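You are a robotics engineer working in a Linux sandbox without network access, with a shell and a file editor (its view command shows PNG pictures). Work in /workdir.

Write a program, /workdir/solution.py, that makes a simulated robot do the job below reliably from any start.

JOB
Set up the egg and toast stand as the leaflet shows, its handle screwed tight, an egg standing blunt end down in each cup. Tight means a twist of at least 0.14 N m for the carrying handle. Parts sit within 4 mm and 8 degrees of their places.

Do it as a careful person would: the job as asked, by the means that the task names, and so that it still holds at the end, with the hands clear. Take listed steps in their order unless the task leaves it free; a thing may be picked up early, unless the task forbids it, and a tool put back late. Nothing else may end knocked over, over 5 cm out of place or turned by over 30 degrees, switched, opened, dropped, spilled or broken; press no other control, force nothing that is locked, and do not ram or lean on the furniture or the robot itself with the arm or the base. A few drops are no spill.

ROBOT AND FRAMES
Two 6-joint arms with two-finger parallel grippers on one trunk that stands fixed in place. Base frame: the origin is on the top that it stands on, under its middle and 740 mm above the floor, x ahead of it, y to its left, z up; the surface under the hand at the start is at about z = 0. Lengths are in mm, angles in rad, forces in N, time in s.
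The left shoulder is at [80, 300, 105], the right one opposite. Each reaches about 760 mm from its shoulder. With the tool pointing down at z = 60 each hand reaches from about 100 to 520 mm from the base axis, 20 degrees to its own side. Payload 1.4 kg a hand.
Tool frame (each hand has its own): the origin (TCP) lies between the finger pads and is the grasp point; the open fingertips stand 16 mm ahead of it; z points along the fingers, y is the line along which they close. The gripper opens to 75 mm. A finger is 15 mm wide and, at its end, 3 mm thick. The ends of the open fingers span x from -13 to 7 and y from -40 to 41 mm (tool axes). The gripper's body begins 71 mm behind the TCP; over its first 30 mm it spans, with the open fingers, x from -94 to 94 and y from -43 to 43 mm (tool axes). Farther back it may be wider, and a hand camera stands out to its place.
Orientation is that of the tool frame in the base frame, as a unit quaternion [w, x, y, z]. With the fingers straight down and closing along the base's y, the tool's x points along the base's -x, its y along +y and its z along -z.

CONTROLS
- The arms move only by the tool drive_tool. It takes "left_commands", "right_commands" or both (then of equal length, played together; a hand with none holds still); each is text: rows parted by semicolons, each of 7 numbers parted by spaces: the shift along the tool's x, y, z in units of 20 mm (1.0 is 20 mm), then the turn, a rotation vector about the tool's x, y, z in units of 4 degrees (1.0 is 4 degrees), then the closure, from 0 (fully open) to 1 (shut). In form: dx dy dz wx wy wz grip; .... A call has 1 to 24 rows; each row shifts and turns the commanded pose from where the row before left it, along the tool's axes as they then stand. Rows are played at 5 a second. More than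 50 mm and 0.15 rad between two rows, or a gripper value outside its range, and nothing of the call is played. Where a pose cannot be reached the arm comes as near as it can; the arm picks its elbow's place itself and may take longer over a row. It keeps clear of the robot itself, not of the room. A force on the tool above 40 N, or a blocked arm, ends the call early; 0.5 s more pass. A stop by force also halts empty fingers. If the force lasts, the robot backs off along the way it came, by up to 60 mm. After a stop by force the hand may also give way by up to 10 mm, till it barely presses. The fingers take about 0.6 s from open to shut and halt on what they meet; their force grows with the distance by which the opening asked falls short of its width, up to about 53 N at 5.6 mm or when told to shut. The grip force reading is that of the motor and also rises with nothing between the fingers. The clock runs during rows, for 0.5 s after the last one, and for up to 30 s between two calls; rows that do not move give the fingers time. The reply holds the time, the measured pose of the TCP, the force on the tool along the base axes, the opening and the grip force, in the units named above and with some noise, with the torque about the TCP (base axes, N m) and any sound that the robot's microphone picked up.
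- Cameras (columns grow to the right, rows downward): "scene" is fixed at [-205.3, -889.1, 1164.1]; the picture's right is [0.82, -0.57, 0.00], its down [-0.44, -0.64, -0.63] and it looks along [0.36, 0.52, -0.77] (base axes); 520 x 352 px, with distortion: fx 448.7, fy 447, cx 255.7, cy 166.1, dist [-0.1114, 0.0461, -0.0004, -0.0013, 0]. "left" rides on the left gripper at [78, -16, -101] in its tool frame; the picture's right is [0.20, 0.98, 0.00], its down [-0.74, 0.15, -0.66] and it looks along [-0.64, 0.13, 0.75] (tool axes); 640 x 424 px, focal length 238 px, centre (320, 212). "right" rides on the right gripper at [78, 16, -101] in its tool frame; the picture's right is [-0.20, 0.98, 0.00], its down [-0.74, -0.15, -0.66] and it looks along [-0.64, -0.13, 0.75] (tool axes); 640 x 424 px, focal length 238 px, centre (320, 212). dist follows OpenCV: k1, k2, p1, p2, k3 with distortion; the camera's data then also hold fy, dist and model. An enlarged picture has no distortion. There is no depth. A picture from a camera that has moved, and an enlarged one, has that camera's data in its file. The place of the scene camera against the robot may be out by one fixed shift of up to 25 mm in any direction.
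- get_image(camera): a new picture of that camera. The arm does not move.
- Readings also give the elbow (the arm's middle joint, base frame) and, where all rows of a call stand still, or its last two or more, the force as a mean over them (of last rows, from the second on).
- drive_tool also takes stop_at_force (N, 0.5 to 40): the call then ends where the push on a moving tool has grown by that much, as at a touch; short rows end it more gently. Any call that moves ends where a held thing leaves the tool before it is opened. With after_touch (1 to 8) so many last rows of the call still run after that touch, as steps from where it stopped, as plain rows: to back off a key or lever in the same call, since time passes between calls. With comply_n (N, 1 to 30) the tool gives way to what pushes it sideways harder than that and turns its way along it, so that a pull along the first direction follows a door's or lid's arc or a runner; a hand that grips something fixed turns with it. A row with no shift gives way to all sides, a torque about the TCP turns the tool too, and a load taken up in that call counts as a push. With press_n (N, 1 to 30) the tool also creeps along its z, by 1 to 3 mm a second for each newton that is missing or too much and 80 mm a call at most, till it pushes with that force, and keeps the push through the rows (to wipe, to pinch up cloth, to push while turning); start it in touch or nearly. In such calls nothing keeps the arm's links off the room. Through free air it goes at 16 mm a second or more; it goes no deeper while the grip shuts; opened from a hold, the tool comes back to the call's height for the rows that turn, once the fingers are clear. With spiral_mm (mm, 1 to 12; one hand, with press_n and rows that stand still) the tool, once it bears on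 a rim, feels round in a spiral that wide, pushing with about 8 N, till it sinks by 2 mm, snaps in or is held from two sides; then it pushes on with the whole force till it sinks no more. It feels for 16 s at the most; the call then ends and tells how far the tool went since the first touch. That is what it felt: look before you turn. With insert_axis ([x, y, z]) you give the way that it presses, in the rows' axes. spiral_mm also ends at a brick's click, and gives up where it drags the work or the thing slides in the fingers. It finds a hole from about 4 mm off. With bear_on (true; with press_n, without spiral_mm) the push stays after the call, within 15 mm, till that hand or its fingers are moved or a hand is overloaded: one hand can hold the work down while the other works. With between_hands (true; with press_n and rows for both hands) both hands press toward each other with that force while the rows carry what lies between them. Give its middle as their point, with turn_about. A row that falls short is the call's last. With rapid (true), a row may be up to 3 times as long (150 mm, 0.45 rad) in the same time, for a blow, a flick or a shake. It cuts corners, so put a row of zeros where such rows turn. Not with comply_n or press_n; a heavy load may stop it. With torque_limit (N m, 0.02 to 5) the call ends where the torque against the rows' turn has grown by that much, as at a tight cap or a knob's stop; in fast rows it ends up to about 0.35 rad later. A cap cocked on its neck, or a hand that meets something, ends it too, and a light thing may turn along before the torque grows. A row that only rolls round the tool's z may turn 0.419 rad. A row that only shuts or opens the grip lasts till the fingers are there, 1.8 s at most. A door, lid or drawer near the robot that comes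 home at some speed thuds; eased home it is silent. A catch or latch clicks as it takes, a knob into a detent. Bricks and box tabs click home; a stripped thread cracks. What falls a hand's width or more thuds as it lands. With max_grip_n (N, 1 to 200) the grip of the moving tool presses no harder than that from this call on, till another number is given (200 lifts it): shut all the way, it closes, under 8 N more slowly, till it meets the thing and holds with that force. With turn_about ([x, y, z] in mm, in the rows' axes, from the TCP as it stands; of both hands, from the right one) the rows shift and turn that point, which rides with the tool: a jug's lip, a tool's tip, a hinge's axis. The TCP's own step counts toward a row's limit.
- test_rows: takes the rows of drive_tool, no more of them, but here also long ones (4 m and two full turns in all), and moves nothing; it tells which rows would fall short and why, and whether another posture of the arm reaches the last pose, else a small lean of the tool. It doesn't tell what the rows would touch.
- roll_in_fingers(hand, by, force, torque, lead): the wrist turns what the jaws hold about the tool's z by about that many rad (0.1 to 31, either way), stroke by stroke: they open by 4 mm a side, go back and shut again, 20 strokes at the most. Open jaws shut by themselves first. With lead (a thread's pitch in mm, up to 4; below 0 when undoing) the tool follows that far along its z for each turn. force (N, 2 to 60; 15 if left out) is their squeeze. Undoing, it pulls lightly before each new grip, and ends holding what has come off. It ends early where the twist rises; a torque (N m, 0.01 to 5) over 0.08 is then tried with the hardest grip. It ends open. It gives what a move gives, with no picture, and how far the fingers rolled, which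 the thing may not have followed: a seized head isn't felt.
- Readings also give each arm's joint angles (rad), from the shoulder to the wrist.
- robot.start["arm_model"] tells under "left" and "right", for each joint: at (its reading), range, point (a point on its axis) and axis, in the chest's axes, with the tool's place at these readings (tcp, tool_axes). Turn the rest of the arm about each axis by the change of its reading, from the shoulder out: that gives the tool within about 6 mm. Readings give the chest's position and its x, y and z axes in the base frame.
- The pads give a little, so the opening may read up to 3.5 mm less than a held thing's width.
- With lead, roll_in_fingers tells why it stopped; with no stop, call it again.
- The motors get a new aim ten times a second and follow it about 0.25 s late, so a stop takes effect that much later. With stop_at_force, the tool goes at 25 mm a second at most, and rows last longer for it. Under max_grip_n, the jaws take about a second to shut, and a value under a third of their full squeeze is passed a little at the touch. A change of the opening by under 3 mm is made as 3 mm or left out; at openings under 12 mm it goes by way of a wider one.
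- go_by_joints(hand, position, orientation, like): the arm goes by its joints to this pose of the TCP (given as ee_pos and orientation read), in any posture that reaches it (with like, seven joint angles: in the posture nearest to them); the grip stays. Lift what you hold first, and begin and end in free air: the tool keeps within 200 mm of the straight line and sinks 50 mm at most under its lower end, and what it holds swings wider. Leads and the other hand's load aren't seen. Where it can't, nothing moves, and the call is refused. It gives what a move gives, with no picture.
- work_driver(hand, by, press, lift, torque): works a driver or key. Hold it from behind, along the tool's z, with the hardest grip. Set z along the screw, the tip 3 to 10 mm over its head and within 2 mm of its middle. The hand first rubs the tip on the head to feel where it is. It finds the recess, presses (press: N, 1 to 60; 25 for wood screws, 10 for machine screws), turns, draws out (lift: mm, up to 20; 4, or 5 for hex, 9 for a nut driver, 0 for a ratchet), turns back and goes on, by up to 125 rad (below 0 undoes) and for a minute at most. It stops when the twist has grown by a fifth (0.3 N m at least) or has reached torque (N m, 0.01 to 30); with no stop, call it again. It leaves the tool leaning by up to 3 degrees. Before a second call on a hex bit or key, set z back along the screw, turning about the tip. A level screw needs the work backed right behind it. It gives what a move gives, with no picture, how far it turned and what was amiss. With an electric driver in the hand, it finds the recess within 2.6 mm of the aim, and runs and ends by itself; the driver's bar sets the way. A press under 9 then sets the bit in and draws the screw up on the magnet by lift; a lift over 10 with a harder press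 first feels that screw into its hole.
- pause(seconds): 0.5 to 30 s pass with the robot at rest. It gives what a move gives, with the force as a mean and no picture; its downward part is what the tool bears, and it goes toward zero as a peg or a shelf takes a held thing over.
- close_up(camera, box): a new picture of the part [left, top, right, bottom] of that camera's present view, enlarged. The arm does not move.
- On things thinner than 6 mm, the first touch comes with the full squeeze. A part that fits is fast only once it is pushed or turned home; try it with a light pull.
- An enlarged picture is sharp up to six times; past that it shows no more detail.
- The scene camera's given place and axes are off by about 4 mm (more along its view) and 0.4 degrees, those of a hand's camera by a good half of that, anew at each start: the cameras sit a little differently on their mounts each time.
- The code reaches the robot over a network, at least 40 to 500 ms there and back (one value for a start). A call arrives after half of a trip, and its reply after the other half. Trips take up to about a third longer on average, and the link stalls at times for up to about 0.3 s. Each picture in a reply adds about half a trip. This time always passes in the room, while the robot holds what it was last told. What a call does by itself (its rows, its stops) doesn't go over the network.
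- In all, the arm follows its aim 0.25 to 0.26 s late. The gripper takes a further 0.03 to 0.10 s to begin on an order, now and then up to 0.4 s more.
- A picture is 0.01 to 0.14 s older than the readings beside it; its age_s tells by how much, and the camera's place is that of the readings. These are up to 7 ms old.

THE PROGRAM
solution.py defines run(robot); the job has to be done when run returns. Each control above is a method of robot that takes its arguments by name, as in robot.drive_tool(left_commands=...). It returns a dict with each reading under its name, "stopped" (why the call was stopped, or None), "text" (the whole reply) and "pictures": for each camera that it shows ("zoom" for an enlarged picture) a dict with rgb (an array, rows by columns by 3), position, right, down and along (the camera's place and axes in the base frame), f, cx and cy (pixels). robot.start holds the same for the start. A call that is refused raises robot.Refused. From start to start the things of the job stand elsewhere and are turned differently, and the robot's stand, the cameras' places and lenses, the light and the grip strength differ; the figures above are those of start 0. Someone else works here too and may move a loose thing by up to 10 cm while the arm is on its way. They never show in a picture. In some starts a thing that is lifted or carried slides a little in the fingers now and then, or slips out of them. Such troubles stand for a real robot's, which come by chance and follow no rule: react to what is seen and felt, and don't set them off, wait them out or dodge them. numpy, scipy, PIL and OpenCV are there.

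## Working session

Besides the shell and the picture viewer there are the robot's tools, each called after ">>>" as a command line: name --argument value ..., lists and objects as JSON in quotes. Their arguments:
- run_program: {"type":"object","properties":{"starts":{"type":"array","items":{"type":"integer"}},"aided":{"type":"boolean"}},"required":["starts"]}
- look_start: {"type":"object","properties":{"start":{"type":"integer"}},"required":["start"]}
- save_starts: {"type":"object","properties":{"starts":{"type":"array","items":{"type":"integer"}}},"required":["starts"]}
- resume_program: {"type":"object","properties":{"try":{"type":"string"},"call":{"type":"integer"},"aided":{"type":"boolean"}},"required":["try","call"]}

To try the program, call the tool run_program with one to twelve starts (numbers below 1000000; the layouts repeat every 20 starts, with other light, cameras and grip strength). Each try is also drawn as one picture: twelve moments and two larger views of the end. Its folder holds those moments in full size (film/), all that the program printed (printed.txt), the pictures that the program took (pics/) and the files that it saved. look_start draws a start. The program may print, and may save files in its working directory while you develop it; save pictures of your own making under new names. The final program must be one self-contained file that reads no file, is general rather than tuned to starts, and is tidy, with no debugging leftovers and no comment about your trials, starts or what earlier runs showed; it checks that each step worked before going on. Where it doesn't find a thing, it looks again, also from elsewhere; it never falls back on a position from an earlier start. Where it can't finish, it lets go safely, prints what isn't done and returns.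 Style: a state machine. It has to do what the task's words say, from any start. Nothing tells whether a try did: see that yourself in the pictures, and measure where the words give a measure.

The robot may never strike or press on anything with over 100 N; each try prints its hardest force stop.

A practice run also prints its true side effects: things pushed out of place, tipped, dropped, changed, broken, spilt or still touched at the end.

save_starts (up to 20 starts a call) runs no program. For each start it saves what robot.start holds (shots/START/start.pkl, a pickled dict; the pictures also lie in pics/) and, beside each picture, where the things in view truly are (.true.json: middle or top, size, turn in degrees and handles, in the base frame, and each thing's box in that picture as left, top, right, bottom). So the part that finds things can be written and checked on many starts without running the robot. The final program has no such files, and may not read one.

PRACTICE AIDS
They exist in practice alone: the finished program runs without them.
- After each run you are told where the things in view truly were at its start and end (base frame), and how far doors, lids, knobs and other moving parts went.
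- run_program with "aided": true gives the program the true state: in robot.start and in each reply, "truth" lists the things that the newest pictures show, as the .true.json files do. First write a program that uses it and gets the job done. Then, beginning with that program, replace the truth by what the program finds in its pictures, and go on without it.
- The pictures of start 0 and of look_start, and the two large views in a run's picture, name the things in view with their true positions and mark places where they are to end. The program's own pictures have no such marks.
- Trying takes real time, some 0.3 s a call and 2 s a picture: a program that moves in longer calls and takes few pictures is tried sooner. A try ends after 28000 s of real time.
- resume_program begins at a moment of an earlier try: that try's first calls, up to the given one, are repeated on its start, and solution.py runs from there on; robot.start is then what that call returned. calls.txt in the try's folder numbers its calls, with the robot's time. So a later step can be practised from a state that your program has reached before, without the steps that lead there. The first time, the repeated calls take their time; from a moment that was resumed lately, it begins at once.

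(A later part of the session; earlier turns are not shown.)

View /workdir/v/sc0.png

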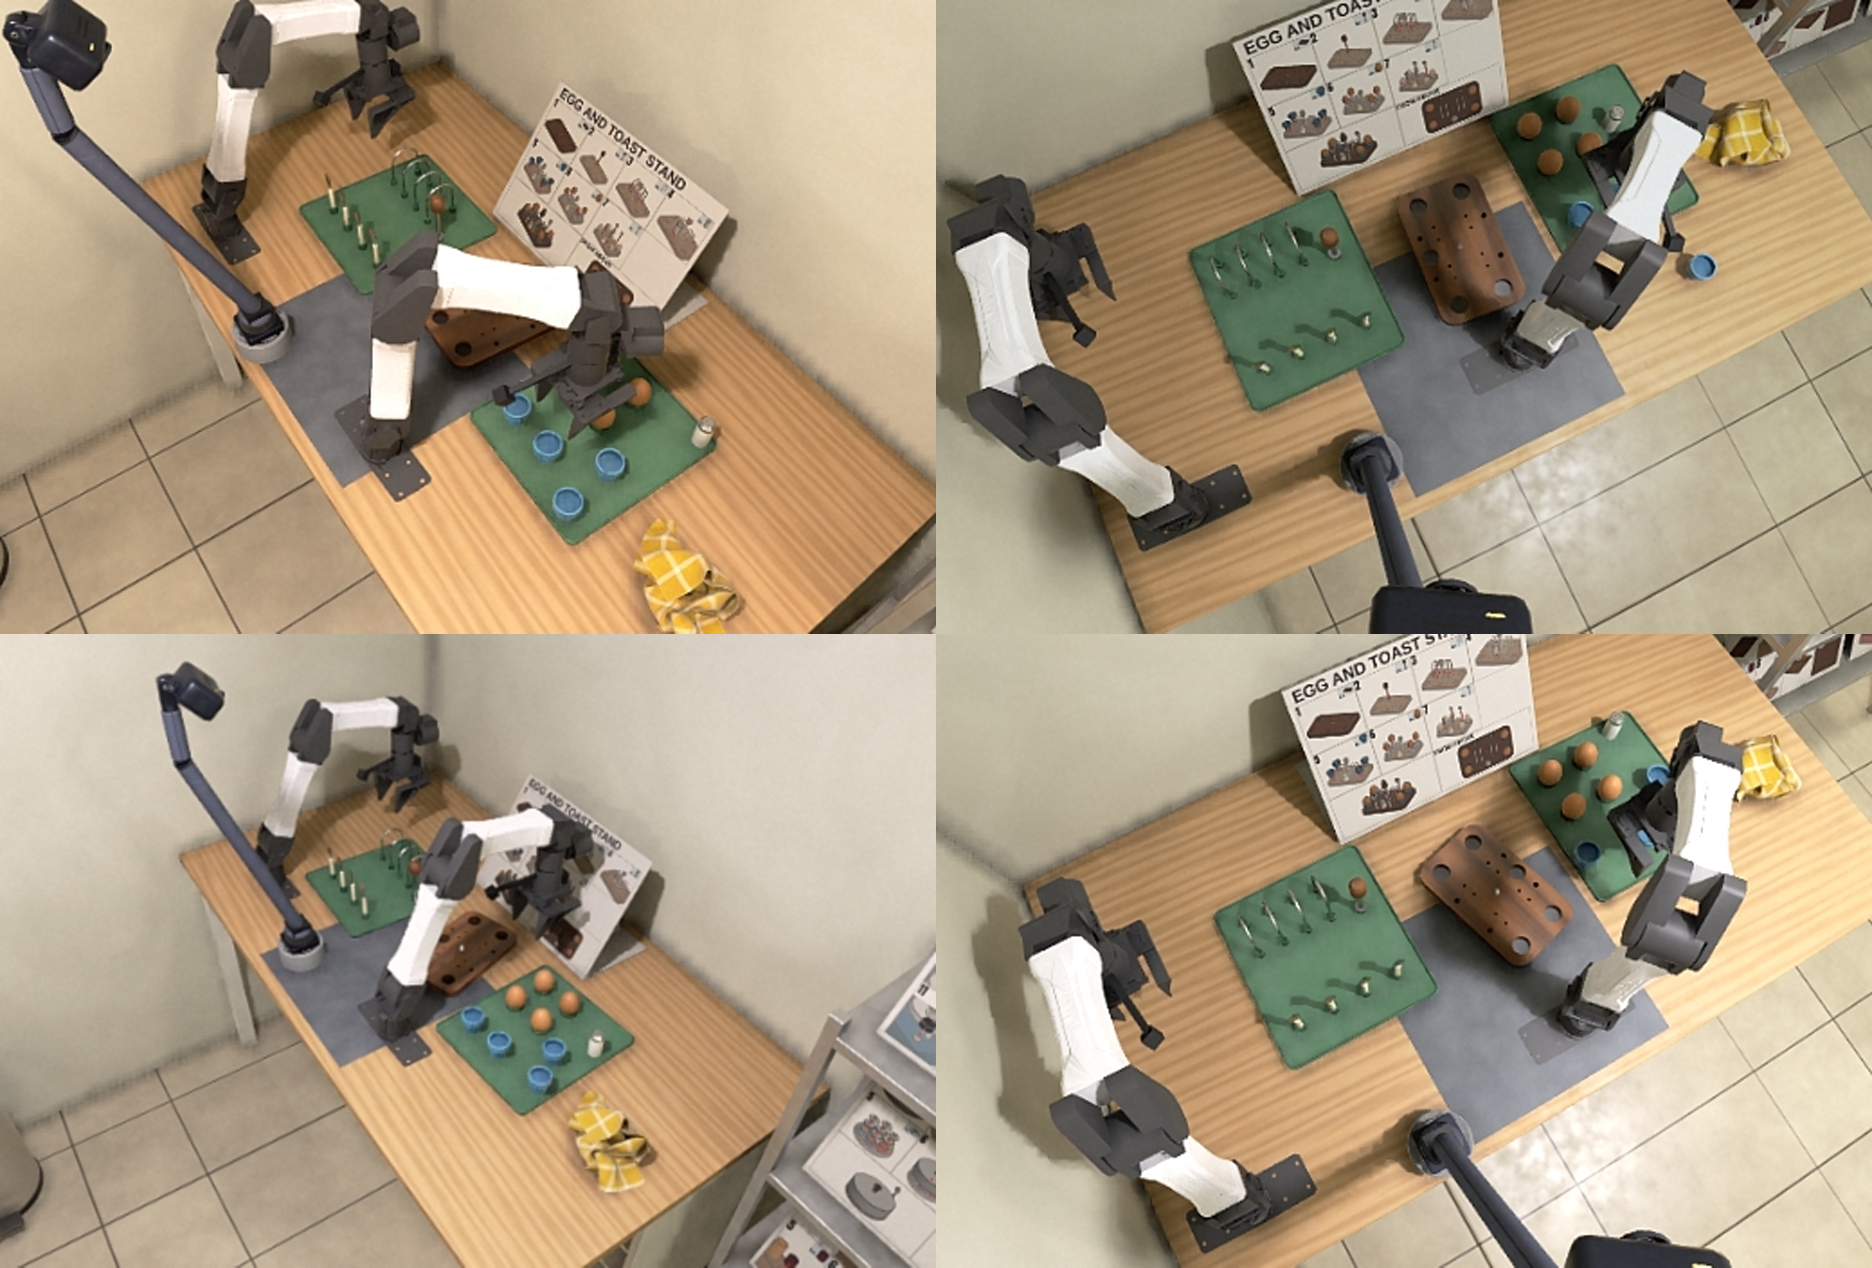

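View /workdir/v/sc1.png

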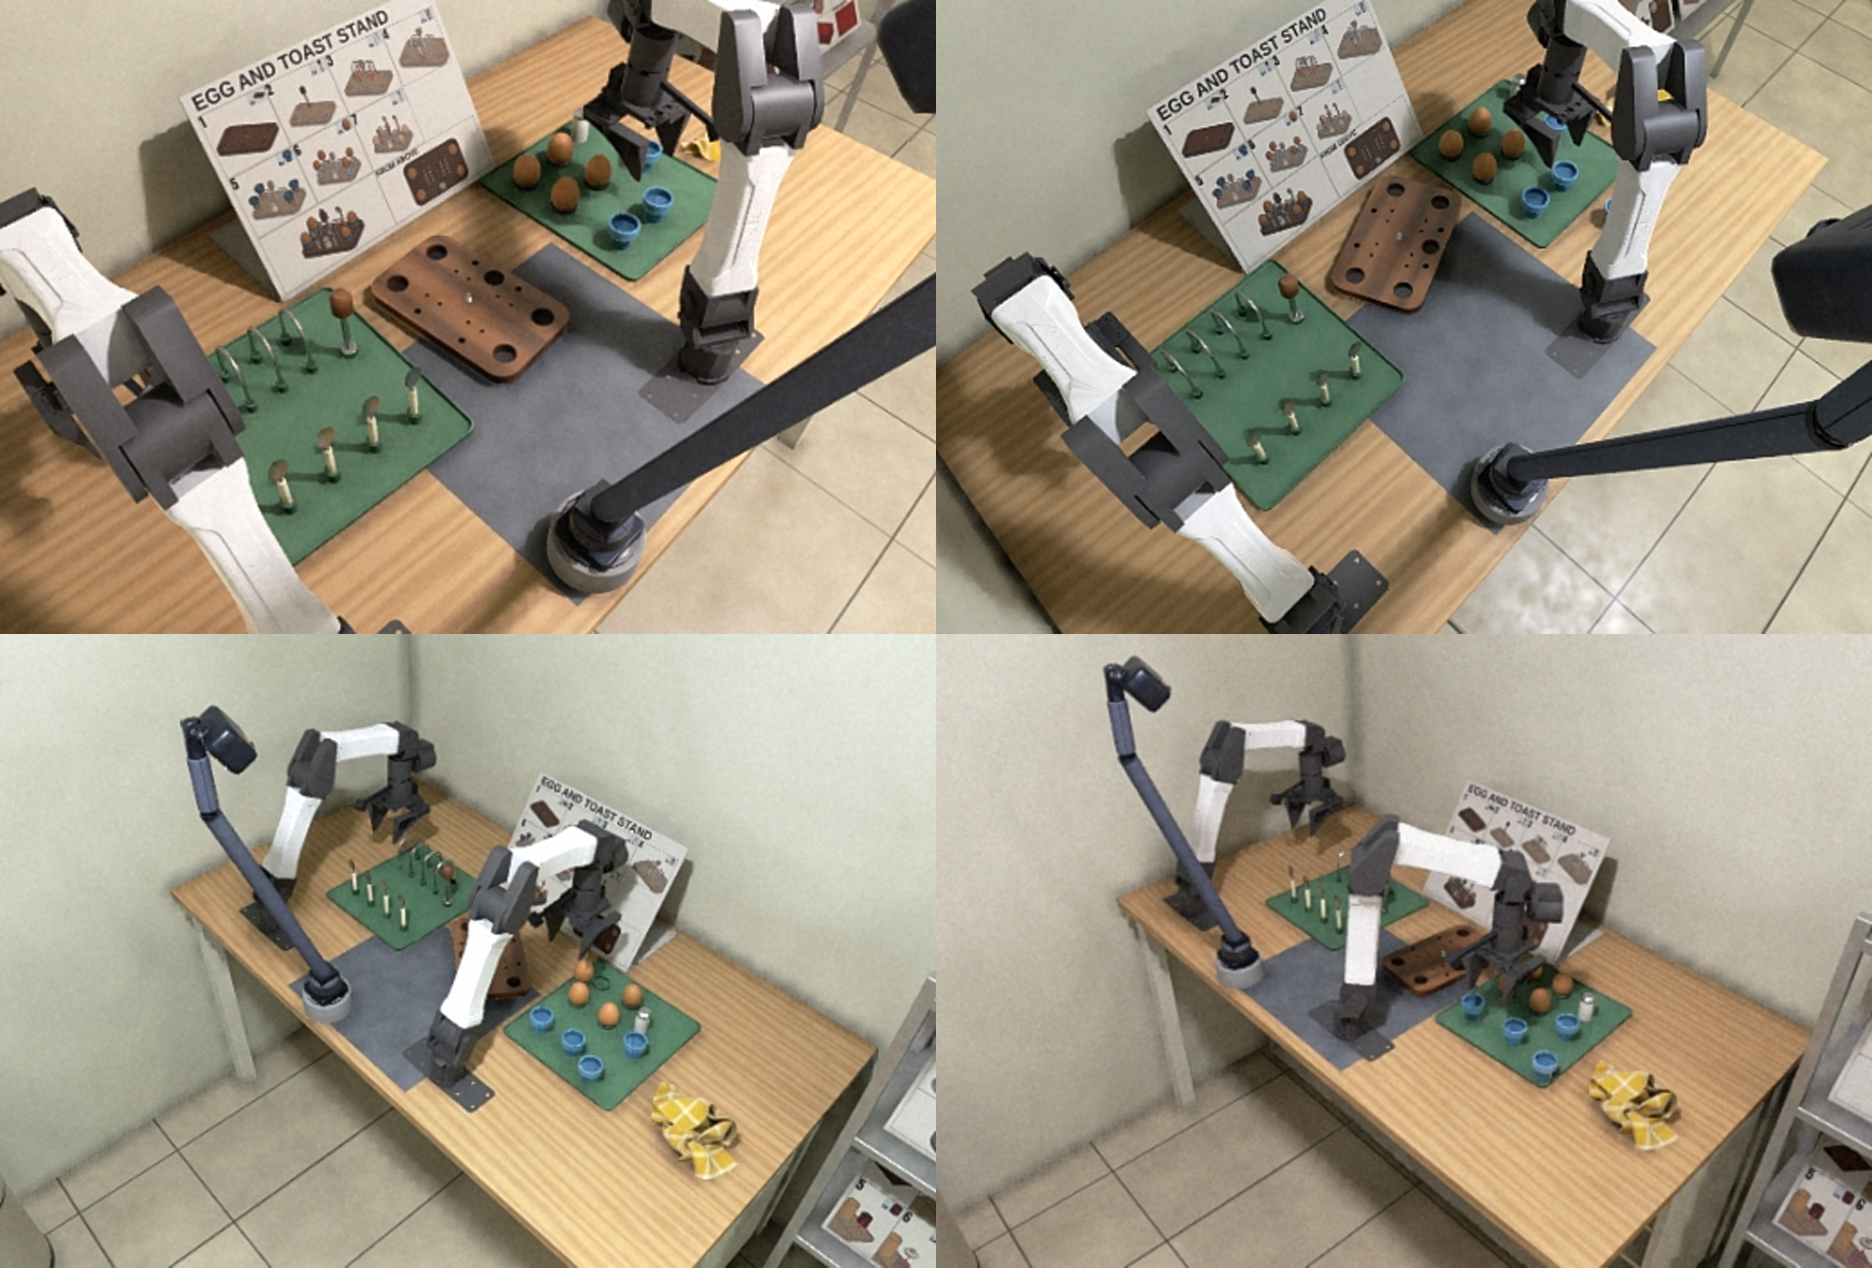

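View /workdir/v/sc2.png

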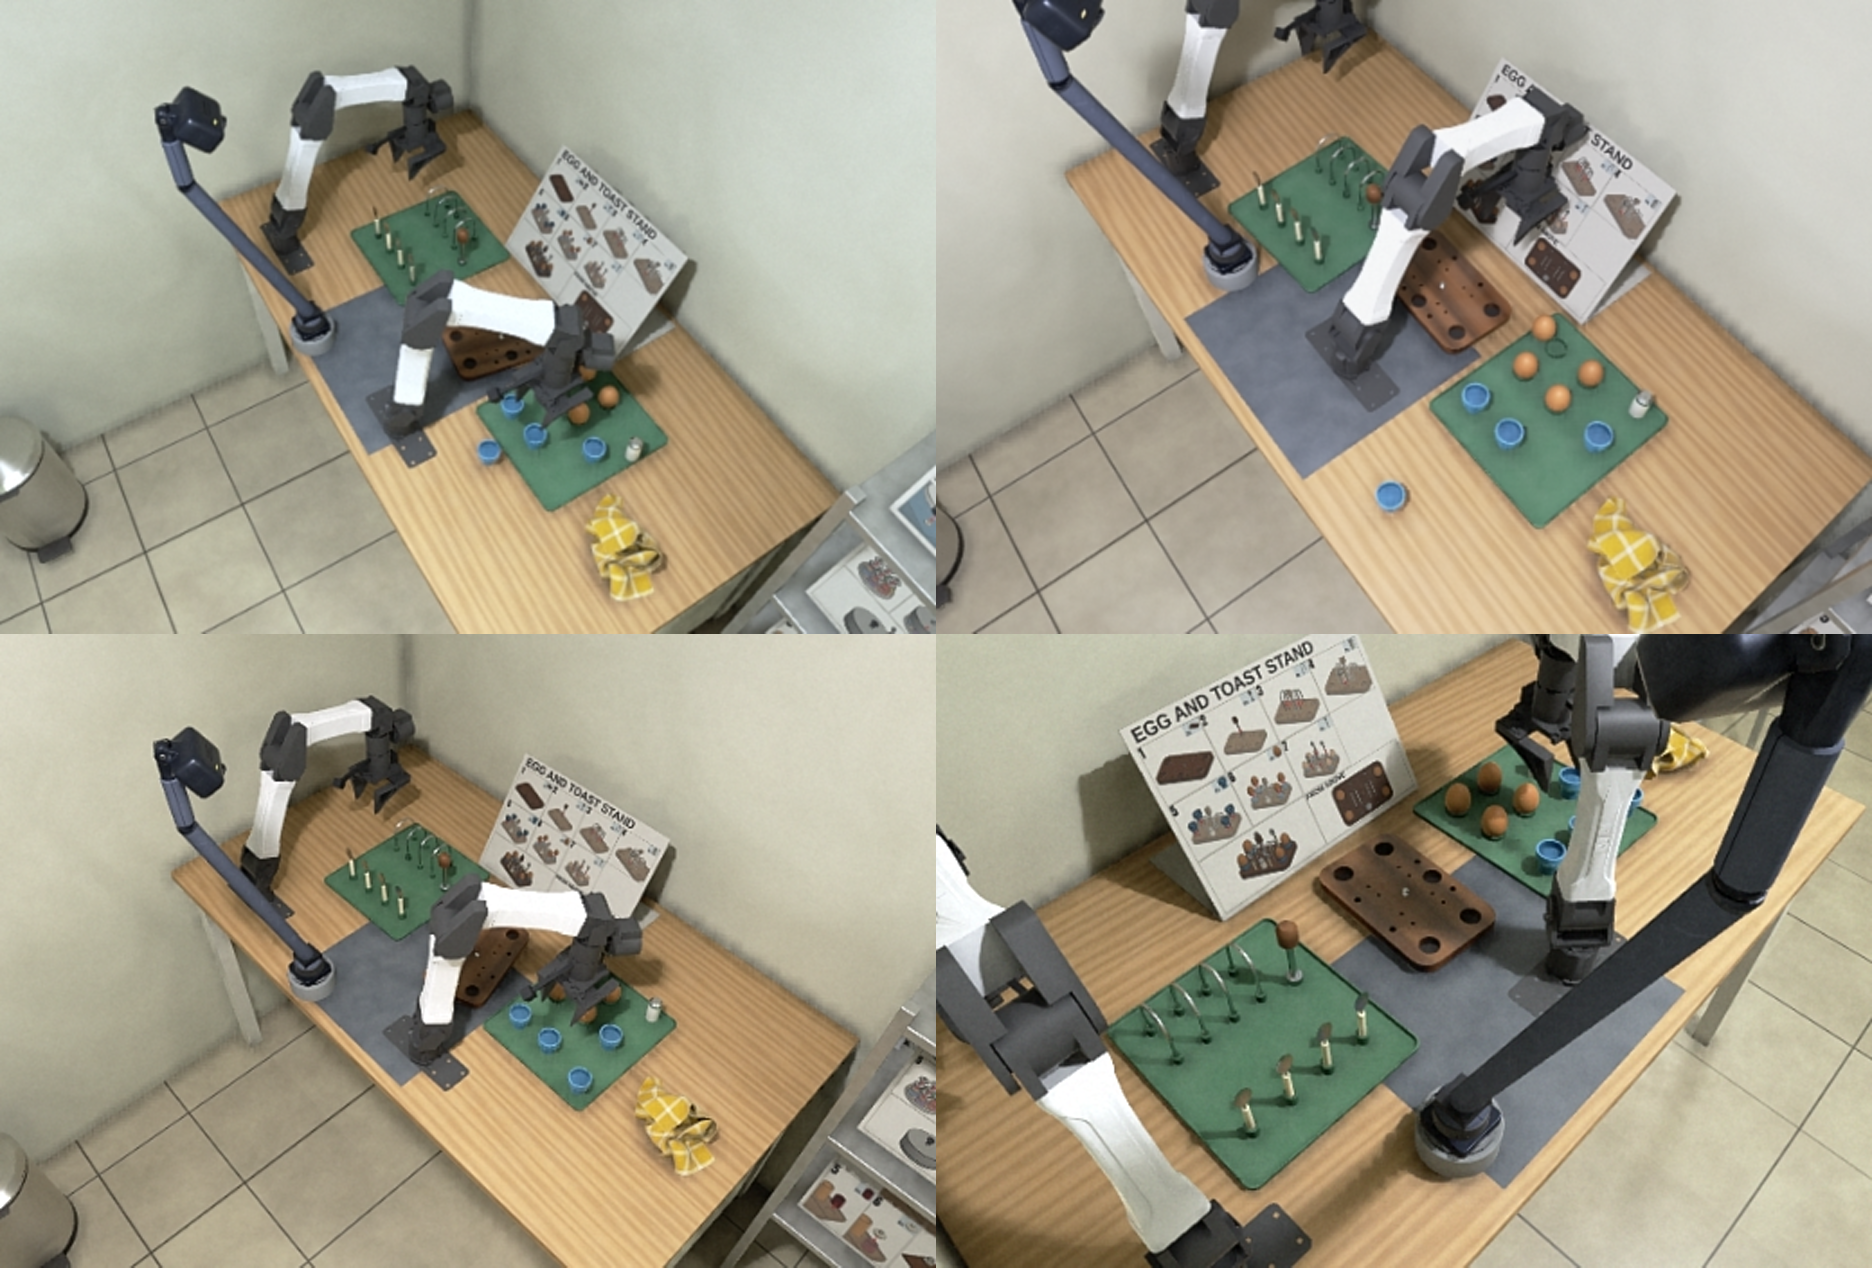

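```bash
cd /workdir; python3 -c "
import json,pickle
for i in range(20):
    T={}
    for c in ['scene','left','right']:
        for t in json.load(open(f'shots/{i}/pics/000_{c}.true.json'))['things']:
            T[(t['name'],tuple(t.get('centre',t.get('top',[]))))]=t
    d=pickle.load(open(f'shots/{i}/start.pkl','rb'))
    print(i,'L',d['left_ee_pos'],'R',d['right_ee_pos'],'cam',d['pictures']['scene']['position'],d['pictures']['scene']['f'],d['pictures']['left']['f'], d['chest position'])
    by={}
    for (n,c),t in T.items(): by.setdefault(n,[]).append((int(c[0]),int(c[1]),int(t['yaw']))+((t['tilt'],) if t['tilt'] else ()))
    for n,v in sorted(by.items()): print('   ',n,sorted(v))
"
```

```text
0 L [393.0, 294.2, 121.9] R [274.3, -461.3, 120.6] cam [-205.3 -889.1 1164.1] 448.7 237.5 [0.0, 0.1, 105.0]
    boiled egg [(377, -472, -92), (379, -392, -92), (455, -474, -92), (457, -394, -92)]
    cruet base [(367, -199, 175)]
    egg cup [(228, -562, -155), (265, -468, -92), (267, -386, -92), (323, -549, -9)]
    egg spoon [(259, 93, -92), (261, 153, -92), (263, 213, -92)]
    toast hoop [(432, 77, -92), (433, 122, -92), (435, 167, -92), (436, 212, -92)]
1 L [398.7, 294.9, 124.7] R [187.9, -530.5, 126.8] cam [  21.6  -57.2 1109.3] 365.7 237.5 [0.1, -0.1, 105.0]
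    boiled egg [(335, -580, -90), (335, -500, -90), (413, -580, -90), (413, -500, -90)]
    cruet base [(264, -287, 176)]
    egg cup [(53, -645, 142), (223, -580, -90), (223, -497, -90), (303, -649, 14)]
    egg spoon [(212, 93, -90), (213, -27, -90), (213, 33, -90)]
    toast hoop [(385, 98, -90), (386, -37, -90), (386, 8, -90), (386, 53, -90)]
2 L [398.9, 294.0, 114.9] R [397.5, -294.7, 120.2] cam [ -437.6 -1280.   1257.7] 448.7 237.5 [-0.0, 0.1, 105.0]
    boiled egg [(305, -388, -87), (310, -468, -87), (383, -384, -87), (388, -464, -87)]
    cruet base [(298, -197, -164)]
    egg cup [(193, -391, -87), (198, -474, -87), (211, -588, 104), (276, -549, 5)]
    egg spoon [(184, 94, -92), (186, 154, -92), (188, 214, -92)]
    toast hoop [(356, 78, -92), (358, 123, -92), (359, 168, -92), (361, 213, -92)]
3 L [391.2, 294.9, 116.8] R [207.1, -518.7, 119.4] cam [  30.9   43.1 1104.1] 370.0 237.5 [0.1, 0.1, 105.1]
    boiled egg [(385, -580, -90), (385, -500, -90), (463, -580, -90), (463, -500, -90)]
    cruet base [(311, -292, 16)]
    egg cup [(273, -580, -90), (293, -463, 171), (357, -667, -90)]
    egg spoon [(270, -75, -90), (270, -15, -90), (270, 45, -90), (270, 105, -90)]
    toast hoop [(443, -25, -90), (443, 20, -90), (443, 65, -90), (443, 110, -90)]
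4 L [398.5, 295.6, 122.0] R [281.6, -453.0, 123.9] cam [-166.4  370.5  825.8] 445.5 237.5 [0.0, 0.1, 104.8]
    boiled egg [(385, -480, -90), (385, -400, -90), (463, -480, -90), (463, -400, -90)]
    cruet base [(338, -147, 5)]
    egg cup [(273, -480, -90), (273, -397, -90), (357, -567, -90)]
    egg spoon [(258, 24, -93), (261, 84, -93), (264, 144, -93), (267, 204, -93)]
    toast hoop [(433, 65, -93), (436, 110, -93), (438, 155, -93), (440, 200, -93)]
5 L [399.3, 293.8, 115.4] R [271.2, -462.5, 119.0] cam [-56.  301.  945.7] 380.7 237.5 [0.0, 0.0, 105.1]
    boiled egg [(385, -480, -90), (385, -400, -90), (463, -480, -90), (463, -400, -90)]
    cruet base [(389, -189, -66)]
    egg cup [(162, -481, -33), (273, -480, -90), (273, -397, -90), (357, -567, -90)]
    egg spoon [(270, 85, -90), (270, 145, -90), (270, 205, -90)]
    toast hoop [(443, 75, -90), (443, 120, -90), (443, 165, -90), (443, 210, -90)]
6 L [398.6, 294.8, 104.5] R [395.4, -294.5, 124.8] cam [ -612.1 -1024.1  1238.7] 448.7 237.5 [-0.0, 0.1, 105.1]
    boiled egg [(385, -430, -90), (385, -350, -90), (443, -314, -174), (463, -430, -90)]
    cruet base [(341, -132, -128)]
    egg cup [(246, -496, 102), (273, -430, -90), (273, -347, -90), (357, -517, -90)]
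    egg spoon [(270, 135, -90), (270, 195, -90), (270, 255, -90)]
    toast hoop [(443, 125, -90), (443, 170, -90), (443, 215, -90), (443, 260, -90)]
7 L [397.7, 294.5, 115.2] R [236.4, -498.1, 119.2] cam [ -703.7 -1253.3  1069.3] 448.7 237.5 [0.1, 0.1, 105.0]
    boiled egg [(375, -440, -88), (378, -520, -88), (453, -437, -88), (456, -517, -88)]
    cruet base [(350, -270, -6)]
    egg cup [(236, -647, 142), (263, -441, -88), (267, -547, -141), (353, -608, -88)]
    egg spoon [(259, -24, -91), (260, 36, -91), (261, 96, -91), (262, 156, -91)]
    toast hoop [(434, 69, -91), (434, 114, -91), (435, 159, -91)]
8 L [392.6, 294.9, 116.2] R [265.0, -470.1, 119.3] cam [ -273.3 -1105.6  1474.6] 448.7 237.5 [-0.1, 0.0, 104.9]
    boiled egg [(385, -480, -90), (385, -400, -90), (463, -480, -90), (463, -400, -90)]
    cruet base [(356, -228, -9)]
    egg cup [(175, -461, 166), (273, -480, -90), (273, -397, -90), (357, -567, -90)]
    egg spoon [(270, 85, -90), (270, 145, -90), (270, 205, -90)]
    toast hoop [(443, 75, -90), (443, 120, -90), (443, 165, -90), (443, 210, -90)]
9 L [397.4, 294.0, 115.7] R [398.7, -294.5, 120.2] cam [-312.  -884.7 1247. ] 448.7 237.5 [0.0, 0.0, 105.1]
    boiled egg [(285, -580, -90), (285, -500, -90), (362, -464, 107), (363, -580, -90)]
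    cruet base [(279, -283, -92)]
    egg cup [(-43, -547, 128), (173, -580, -90), (173, -497, -90), (284, -673, -154)]
    egg spoon [(128, 93, -87), (132, 33, -87), (136, -27, -87)]
    toast hoop [(301, 108, -87), (304, 63, -87), (306, 18, -87), (309, -27, -87)]
10 L [397.0, 295.0, 115.2] R [265.4, -468.7, 118.9] cam [ -520.2 -1008.5  1393.4] 448.7 237.5 [-0.2, 0.1, 104.9]
    boiled egg [(357, -470, -91), (359, -390, -91), (435, -472, -91), (437, -392, -91)]
    cruet base [(303, -200, -163)]
    egg cup [(219, -572, 140), (245, -468, -91), (247, -385, -91), (342, -548, -166)]
    egg spoon [(264, 195, -89), (265, 135, -89), (266, 75, -89)]
    toast hoop [(437, 203, -89), (438, 158, -89), (439, 68, -89), (439, 113, -89)]
11 L [398.6, 294.4, 118.5] R [246.4, -491.5, 126.3] cam [-224.7  342.9  855. ] 428.1 237.5 [0.1, 0.2, 104.8]
    boiled egg [(310, -512, -90), (310, -432, -90), (388, -512, -90), (388, -432, -90)]
    cruet base [(303, -223, -3)]
    egg cup [(189, -628, 130), (198, -511, -90), (198, -428, -90), (282, -599, -90)]
    egg spoon [(175, 105, -90), (175, 165, -90), (176, 45, -90)]
    toast hoop [(348, 126, -90), (348, 171, -90), (349, 36, -90), (349, 81, -90)]
12 L [397.6, 294.0, 114.7] R [167.6, -535.8, 119.4] cam [-80.  332.4 883.3] 412.5 237.5 [-0.2, 0.0, 104.9]
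    boiled egg [(369, -449, -89), (371, -529, -89), (447, -447, -89), (449, -527, -89)]
    cruet base [(361, -252, 177)]
    egg cup [(257, -448, -89), (259, -531, -89), (267, -647, 135), (345, -617, -89)]
    egg spoon [(256, 27, -92), (258, 87, -92), (261, 147, -92)]
    toast hoop [(428, 10, -92), (430, 55, -92), (432, 100, -92), (434, 145, -92)]
13 L [394.7, 295.1, 115.5] R [187.9, -526.8, 119.4] cam [  4.7 310.4 937. ] 343.6 237.5 [0.0, 0.1, 105.1]
    boiled egg [(377, -527, -90), (377, -447, -90), (455, -527, -90), (455, -447, -90)]
    cruet base [(332, -233, -14)]
    egg cup [(257, -651, 153), (265, -528, -90), (265, -445, -90), (383, -600, 49)]
    egg spoon [(243, 56, -94), (247, 116, -94), (252, 176, -94)]
    toast hoop [(414, 33, -94), (418, 78, -94), (421, 123, -94), (424, 168, -94)]
14 L [396.5, 295.0, 115.5] R [178.2, -531.2, 119.1] cam [ 2.1500e+01 -2.0000e-01  1.0921e+03] 371.5 237.5 [-0.2, 0.1, 105.1]
    boiled egg [(335, -530, -90), (335, -450, -90), (413, -530, -90), (413, -450, -90)]
    cruet base [(297, -233, -105)]
    egg cup [(223, -530, -90), (223, -447, -90), (307, -617, -90)]
    egg spoon [(185, -13, -92), (187, 47, -92), (189, 107, -92), (191, 167, -92)]
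    toast hoop [(360, 31, -92), (361, 76, -92), (363, 121, -92), (364, 166, -92)]
15 L [398.4, 294.6, 115.6] R [277.1, -458.3, 119.1] cam [ -480.  -1134.4  1338.8] 448.7 237.5 [0.0, -0.0, 105.0]
    boiled egg [(385, -480, -90), (385, -400, -90), (463, -480, -90), (463, -400, -90)]
    cruet base [(312, -170, -155)]
    egg cup [(169, -447, -12), (273, -480, -90), (273, -397, -90), (357, -567, -90)]
    egg spoon [(270, 85, -90), (270, 145, -90), (270, 205, -90)]
    toast hoop [(443, 75, -90), (443, 120, -90), (443, 165, -90), (443, 210, -90)]
16 L [391.3, 294.3, 117.1] R [398.1, -294.3, 120.3] cam [-402.6 -839.2  984.3] 448.7 237.5 [0.1, -0.1, 104.9]
    boiled egg [(374, -355, -89), (376, -435, -89), (452, -353, -89), (454, -433, -89)]
    cruet base [(303, -161, 0)]
    egg cup [(231, -556, -76), (262, -355, -89), (265, -438, -89), (351, -523, -89)]
    egg spoon [(231, 73, -93), (234, 133, -93), (237, 193, -93)]
    toast hoop [(404, 55, -93), (406, 100, -93), (408, 145, -93), (410, 190, -93)]
17 L [398.5, 294.7, 112.1] R [221.7, -506.9, 118.2] cam [-190.7  380.6  766.9] 423.0 237.5 [-0.0, 0.0, 104.8]
    boiled egg [(385, -480, -90), (385, -400, -90), (463, -480, -90), (463, -400, -90)]
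    cruet base [(391, -194, -85)]
    egg cup [(273, -480, -90), (287, -365, 8), (292, -604, 174), (357, -567, -90)]
    egg spoon [(246, 103, -98), (255, 163, -98), (263, 222, -98)]
    toast hoop [(416, 69, -98), (422, 113, -98), (429, 158, -98), (435, 202, -98)]
18 L [398.7, 294.1, 114.2] R [275.3, -455.8, 118.5] cam [ -356.6 -1139.4  1405.9] 448.7 237.5 [-0.0, 0.1, 104.9]
    boiled egg [(369, -467, -93), (374, -388, -93), (447, -472, -93), (451, -392, -93)]
    cruet base [(313, -188, -12)]
    egg cup [(225, -527, -30), (257, -461, -93), (262, -378, -93), (366, -546, -96)]
    egg spoon [(237, 94, -98), (246, 154, -98), (254, 213, -98)]
    toast hoop [(407, 60, -98), (414, 104, -98), (420, 149, -98), (426, 193, -98)]
19 L [398.6, 294.4, 114.8] R [398.4, -295.1, 120.2] cam [ -570.5 -1059.9  1378.3] 448.7 237.5 [0.0, 0.0, 105.0]
    boiled egg [(335, -480, -90), (335, -400, -90), (413, -480, -90), (413, -400, -90)]
    cruet base [(339, -179, 109)]
    egg cup [(183, -589, 44), (223, -397, -90), (231, -512, 25), (307, -567, -90)]
    egg spoon [(220, 85, -90), (220, 145, -90), (220, 205, -90)]
    toast hoop [(393, 75, -90), (393, 120, -90), (393, 165, -90), (393, 210, -90)]
```

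```bash
cd /workdir; cat > solution.py <<'EOF'
import numpy as np, pickle
def run(robot):
    print(robot.start.keys())
    for box in [[95,0,280,170],[105,30,195,95],[170,0,265,70],[125,70,215,150],[190,45,280,125],[195,120,325,220],[110,150,215,240],[140,195,250,295],[275,50,385,145]]:
        r=robot.close_up(camera='scene',box=box)
        print(r['text'], {k:(v if k!='rgb' else v.shape) for k,v in r['pictures']['zoom'].items()})
        print(r.get('truth'))
    r=robot.drive_tool(left_commands='0 0 -1 0 0 0 0;0 0 -1 0 0 0 0')
    print(r['text'], r.keys(), r['pictures'].keys())
    r=robot.get_image(camera='left')
    print(r['text'], r.keys(), r['pictures'].keys())
    r=robot.close_up(camera='left',box=[200,100,440,260])
    print(r['text'], {k:(v if k!='rgb' else v.shape) for k,v in r['pictures']['zoom'].items()})
EOF
```

```text
(no output)
```

>>> run_program --starts '[4]' --aided true

```text
start 4: the program ran to its end; ended at 4 s after 12 calls; force stops 0; side effects: none; picture: runs/002_start4/film.png
truly, at the start (base frame, mm): cruet base middle [338.0, -147.0, 17.0], turned 5.0 degrees; toast hoop middle [440.0, 200.0, 47.0], turned -93.0 degrees; egg cup middle [273.0, -397.0, 25.0], turned -90.0 degrees; boiled egg middle [463.0, -400.0, 31.0], turned -90.0 degrees; egg spoon middle [267.0, 204.0, 57.0], turned -93.0 degrees; toast hoop middle [438.0, 155.0, 47.0], turned -93.0 degrees; egg cup middle [273.0, -480.0, 25.0], turned -90.0 degrees; boiled egg middle [385.0, -400.0, 31.0], turned -90.0 degrees; egg spoon middle [264.0, 144.0, 57.0], turned -93.0 degrees; toast hoop middle [436.0, 110.0, 47.0], turned -93.0 degrees; boiled egg middle [463.0, -480.0, 31.0], turned -90.0 degrees; egg spoon middle [261.0, 84.0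, 57.0], turned -93.0 degrees; toast hoop middle [433.0, 65.0, 47.0], turned -93.0 degrees; egg cup middle [357.0, -567.0, 25.0], turned -90.0 degrees; boiled egg middle [385.0, -480.0, 31.0], turned -90.0 degrees; egg spoon middle [258.0, 24.0, 57.0], turned -93.0 degrees
truly, at the end (base frame, mm): cruet base middle [338.0, -147.0, 17.0], turned 5.0 degrees; toast hoop middle [440.0, 200.0, 47.0], turned -93.0 degrees; egg cup middle [273.0, -397.0, 25.0], turned -90.0 degrees; boiled egg middle [463.0, -400.0, 31.0], turned -90.0 degrees; egg spoon middle [267.0, 204.0, 57.0], turned -93.0 degrees; toast hoop middle [438.0, 155.0, 47.0], turned -93.0 degrees; egg cup middle [273.0, -480.0, 25.0], turned -90.0 degrees; boiled egg middle [385.0, -400.0, 31.0], turned -90.0 degrees; egg spoon middle [264.0, 144.0, 57.0], turned -93.0 degrees; toast hoop middle [436.0, 110.0, 47.0], turned -93.0 degrees; boiled egg middle [463.0, -480.0, 31.0], turned -90.0 degrees; egg spoon middle [261.0, 84.0, 57.0], turned -93.0 degrees; toast hoop middle [433.0, 65.0, 47.0], turned -93.0 degrees; egg cup middle [357.0, -567.0, 25.0], turned -90.0 degrees; boiled egg middle [385.0, -480.0, 31.0], turned -90.0 degrees; egg spoon middle [258.0, 24.0, 57.0], turned -93.0 degrees
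0.0, 'tilt': 0, 'foot_top_z': [4.0, 59.0]}, {'name': 'egg spoon', 'centre': [261.0, 84.0, 57.0], 'size': [24.0, 9.0, 105.0], 'yaw': -93.0, 'tilt': 0, 'foot_top_z': [4.0, 109.0]}, {'name': 'toast hoop', 'centre': [433.0, 65.0, 47.0], 'size': [5.0, 66.0, 85.0], 'yaw': -93.0, 'tilt': 0, 'foot_top_z': [4.0, 89.0]}, {'name': 'egg cup', 'centre': [357.0, -567.0, 25.0], 'size': [45.0, 45.0, 42.0], 'yaw': -90.0, 'tilt': 0, 'foot_top_z': [4.0, 46.0]}, {'name': 'boiled egg', 'centre': [385.0, -480.0, 31.0], 'size': [42.0, 42.0, 54.0], 'yaw': -90.0, 'tilt': 0, 'foot_top_z': [4.0, 59.0]}, {'name': 'egg spoon', 'centre': [258.0, 24.0, 57.0], 'size': [24.0, 9.0, 105.0], 'yaw': -93.0, 'tilt': 0, 'foot_top_z': [4.0, 109.0]}]
time: 3.8
left_ee_pos: [399.0, 295.8, 154.2]
left_orientation: [0.006, -0.002, 1.0, -0.005]
left_force: [0.2, -0.4, 0.6]
left_torque: [0.04, 0.05, 0.01]
left_finger_gap: 75.0
left_grasp_force: 0.1
left_joint angles: [0.007, 0.443, 0.0, 1.164, 1.524, 1.562, 0.01]
left_elbow: [193.0, 299.1, 343.9]
left hand out of reach, approached as far as the arm can: row 2 (row 2: joint 4 at its end (1 is at the shoulder); short by 10.0 mm and 0.0 rad)
right_ee_pos: [281.6, -452.9, 123.9]
right_orientation: [0.0, 0.003, 1.0, 0.002]
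right_force: [0.0, 0.8, 0.0]
right_torque: [0.02, 0.02, 0.0]
right_finger_gap: 75.0
right_grasp_force: 0.1
right_joint angles: [-0.525, 0.133, 0.0, 1.689, 1.323, 1.567, -0.518]
right_elbow: [107.0, -327.0, 367.0]
left joints allow a turn about the tool's z of: [2.094, -2.094]
chest position: [0.0, 0.1, 104.8]
chest axes: [[1.0, 0.0, 0.0], [0.0, 1.0, 0.0], [0.0, 0.0, 1.0]] dict_keys(['stopped', 'text', 'time', 'left_ee_pos', 'left_orientation', 'left_force', 'left_torque', 'left_finger_gap', 'left_grasp_force', 'left_joint angles', 'left_elbow', 'left hand out of reach, approached as far as the arm can', 'right_ee_pos', 'right_orientation', 'right_force', 'right_torque', 'right_finger_gap', 'right_grasp_force', 'right_joint angles', 'right_elbow', "left joints allow a turn about the tool's z of", 'chest position', 'chest axes', 'truth', 'pictures']) dict_keys([])
taken dict_keys(['stopped', 'text', 'taken', 'truth', 'pictures']) dict_keys(['left'])
2.65 times; it has an f, cx and cy of its own {'position': array([320.2, 280.9, 252.6]), 'right': array([-0.2063,  0.9785, -0.0117]), 'down': array([0.7314, 0.1621, 0.6623]), 'along': array([ 0.6499,  0.1281, -0.7492]), 'f': 629.3, 'cx': 320.0, 'cy': 296.8, 'age_s': 0.107, 'rgb': (424, 640, 3)}
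```

```bash
cd /workdir; ls -R runs/002_start4; cat runs/002_start4/calls.txt; grep times runs/002_start4/printed.txt | cut -c1-400; python3 -c "
import cv2,glob,numpy as np
fs=sorted(glob.glob('runs/002_start4/pics/*zoom.png'))
ims=[cv2.imread(f) for f in fs]
print([i.shape for i in ims])
C=np.zeros((3*520,3*620,3),np.uint8)
for k,i in enumerate(ims[:9]):
    s=min(520/i.shape[0],620/i.shape[1]); i=cv2.resize(i,None,fx=s,fy=s,interpolation=cv2.INTER_CUBIC)
    C[k//3*520:k//3*520+i.shape[0],k%3*620:k%3*620+i.shape[1]]=i
cv2.imwrite('v/a.png',C)
"
```

```text
runs/002_start4:
calls.txt
film
film.png
pics
printed.txt
solution.py

runs/002_start4/film:
00_0s.png
01_0s.png
02_0s.png
03_0s.png
04_0s.png
05_0s.png
06_4s.png
07_4s.png
08_4s.png
09_4s.png
10_4s.png
11_4s.png

runs/002_start4/pics:
000_left.json
000_left.png
000_right.json
000_right.png
000_scene.json
000_scene.png
001_zoom.json
001_zoom.png
002_zoom.json
002_zoom.png
003_zoom.json
003_zoom.png
004_zoom.json
004_zoom.png
005_zoom.json
005_zoom.png
006_zoom.json
006_zoom.png
007_zoom.json
007_zoom.png
008_zoom.json
008_zoom.png
009_zoom.json
009_zoom.png
011_left.json
011_left.png
012_zoom.json
012_zoom.png
1 0.2 s close_up
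2 0.4 s close_up
3 0.8 s close_up
4 1.1 s close_up
5 1.4 s close_up
6 1.7 s close_up
7 2.0 s close_up
8 2.3 s close_up
9 2.5 s close_up
10 3.8 s drive_tool
11 4.0 s get_image
12 4.3 s close_up
2.01 times; it has an f, cx and cy of its own {'position': array([-166.4,  370.5,  825.8]), 'right': array([-0.6994, -0.7147,  0.    ]), 'down': array([-0.5325,  0.5211, -0.667 ]), 'along': array([ 0.4767, -0.4665, -0.7451]), 'f': 897.6, 'cx': 401.1, 'cy': 345.0, 'age_s': 0.102, 'rgb': (353, 520, 3)}
5.21 times; it has an f, cx and cy of its own {'position': array([-166.4,  370.5,  825.8]), 'right': array([-0.6994, -0.7147,  0.    ]), 'down': array([-0.5325,  0.5211, -0.667 ]), 'along': array([ 0.4767, -0.4665, -0.7451]), 'f': 2318.9, 'cx': 818.7, 'cy': 725.9, 'age_s': 0.082, 'rgb': (353, 520, 3)}
4.85 times; it has an f, cx and cy of its own {'position': array([-166.4,  370.5,  825.8]), 'right': array([-0.6994, -0.7147,  0.    ]), 'down': array([-0.5325,  0.5211, -0.667 ]), 'along': array([ 0.4767, -0.4665, -0.7451]), 'f': 2160.2, 'cx': 448.1, 'cy': 823.3, 'age_s': 0.111, 'rgb': (353, 520, 3)}
4.33 times; it has an f, cx and cy of its own {'position': array([-166.4,  370.5,  825.8]), 'right': array([-0.6994, -0.7147,  0.    ]), 'down': array([-0.5325,  0.5211, -0.667 ]), 'along': array([ 0.4767, -0.4665, -0.7451]), 'f': 1929.9, 'cx': 635.0, 'cy': 423.2, 'age_s': 0.108, 'rgb': (353, 520, 3)}
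4.34 times; it has an f, cx and cy of its own {'position': array([-166.4,  370.5,  825.8]), 'right': array([-0.6994, -0.7147,  0.    ]), 'down': array([-0.5325,  0.5211, -0.667 ]), 'along': array([ 0.4767, -0.4665, -0.7451]), 'f': 1931.9, 'cx': 350.4, 'cy': 532.1, 'age_s': 0.088, 'rgb': (353, 520, 3)}
3.50 times; it has an f, cx and cy of its own {'position': array([-166.4,  370.5,  825.8]), 'right': array([-0.6994, -0.7147,  0.    ]), 'down': array([-0.5325,  0.5211, -0.667 ]), 'along': array([ 0.4767, -0.4665, -0.7451]), 'f': 1560.5, 'cx': 244.5, 'cy': 162.6, 'age_s': 0.101, 'rgb': (353, 520, 3)}
3.86 times; it has an f, cx and cy of its own {'position': array([-166.4,  370.5,  825.8]), 'right': array([-0.6994, -0.7147,  0.    ]), 'down': array([-0.5325,  0.5211, -0.667 ]), 'along': array([ 0.4767, -0.4665, -0.7451]), 'f': 1717.9, 'cx': 623.1, 'cy': 62.7, 'age_s': 0.111, 'rgb': (353, 520, 3)}
3.44 times; it has an f, cx and cy of its own {'position': array([-166.4,  370.5,  825.8]), 'right': array([-0.6994, -0.7147,  0.    ]), 'down': array([-0.5325,  0.5211, -0.667 ]), 'along': array([ 0.4767, -0.4665, -0.7451]), 'f': 1534.3, 'cx': 472.0, 'cy': -99.9, 'age_s': 0.087, 'rgb': (353, 520, 3)}
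3.63 times; it has an f, cx and cy of its own {'position': array([-166.4,  370.5,  825.8]), 'right': array([-0.6994, -0.7147,  0.    ]), 'down': array([-0.5325,  0.5211, -0.667 ]), 'along': array([ 0.4767, -0.4665, -0.7451]), 'f': 1615.7, 'cx': -13.7, 'cy': 429.9, 'age_s': 0.114, 'rgb': (353, 520, 3)}
2.65 times; it has an f, cx and cy of its own {'position': array([320.2, 280.9, 252.6]), 'right': array([-0.2063,  0.9785, -0.0117]), 'down': array([0.7314, 0.1621, 0.6623]), 'along': array([ 0.6499,  0.1281, -0.7492]), 'f': 629.3, 'cx': 320.0, 'cy': 296.8, 'age_s': 0.107, 'rgb': (424, 640, 3)}
[(353, 520, 3), (353, 520, 3), (353, 520, 3), (353, 520, 3), (353, 520, 3), (353, 520, 3), (353, 520, 3), (353, 520, 3), (353, 520, 3), (424, 640, 3)]
```

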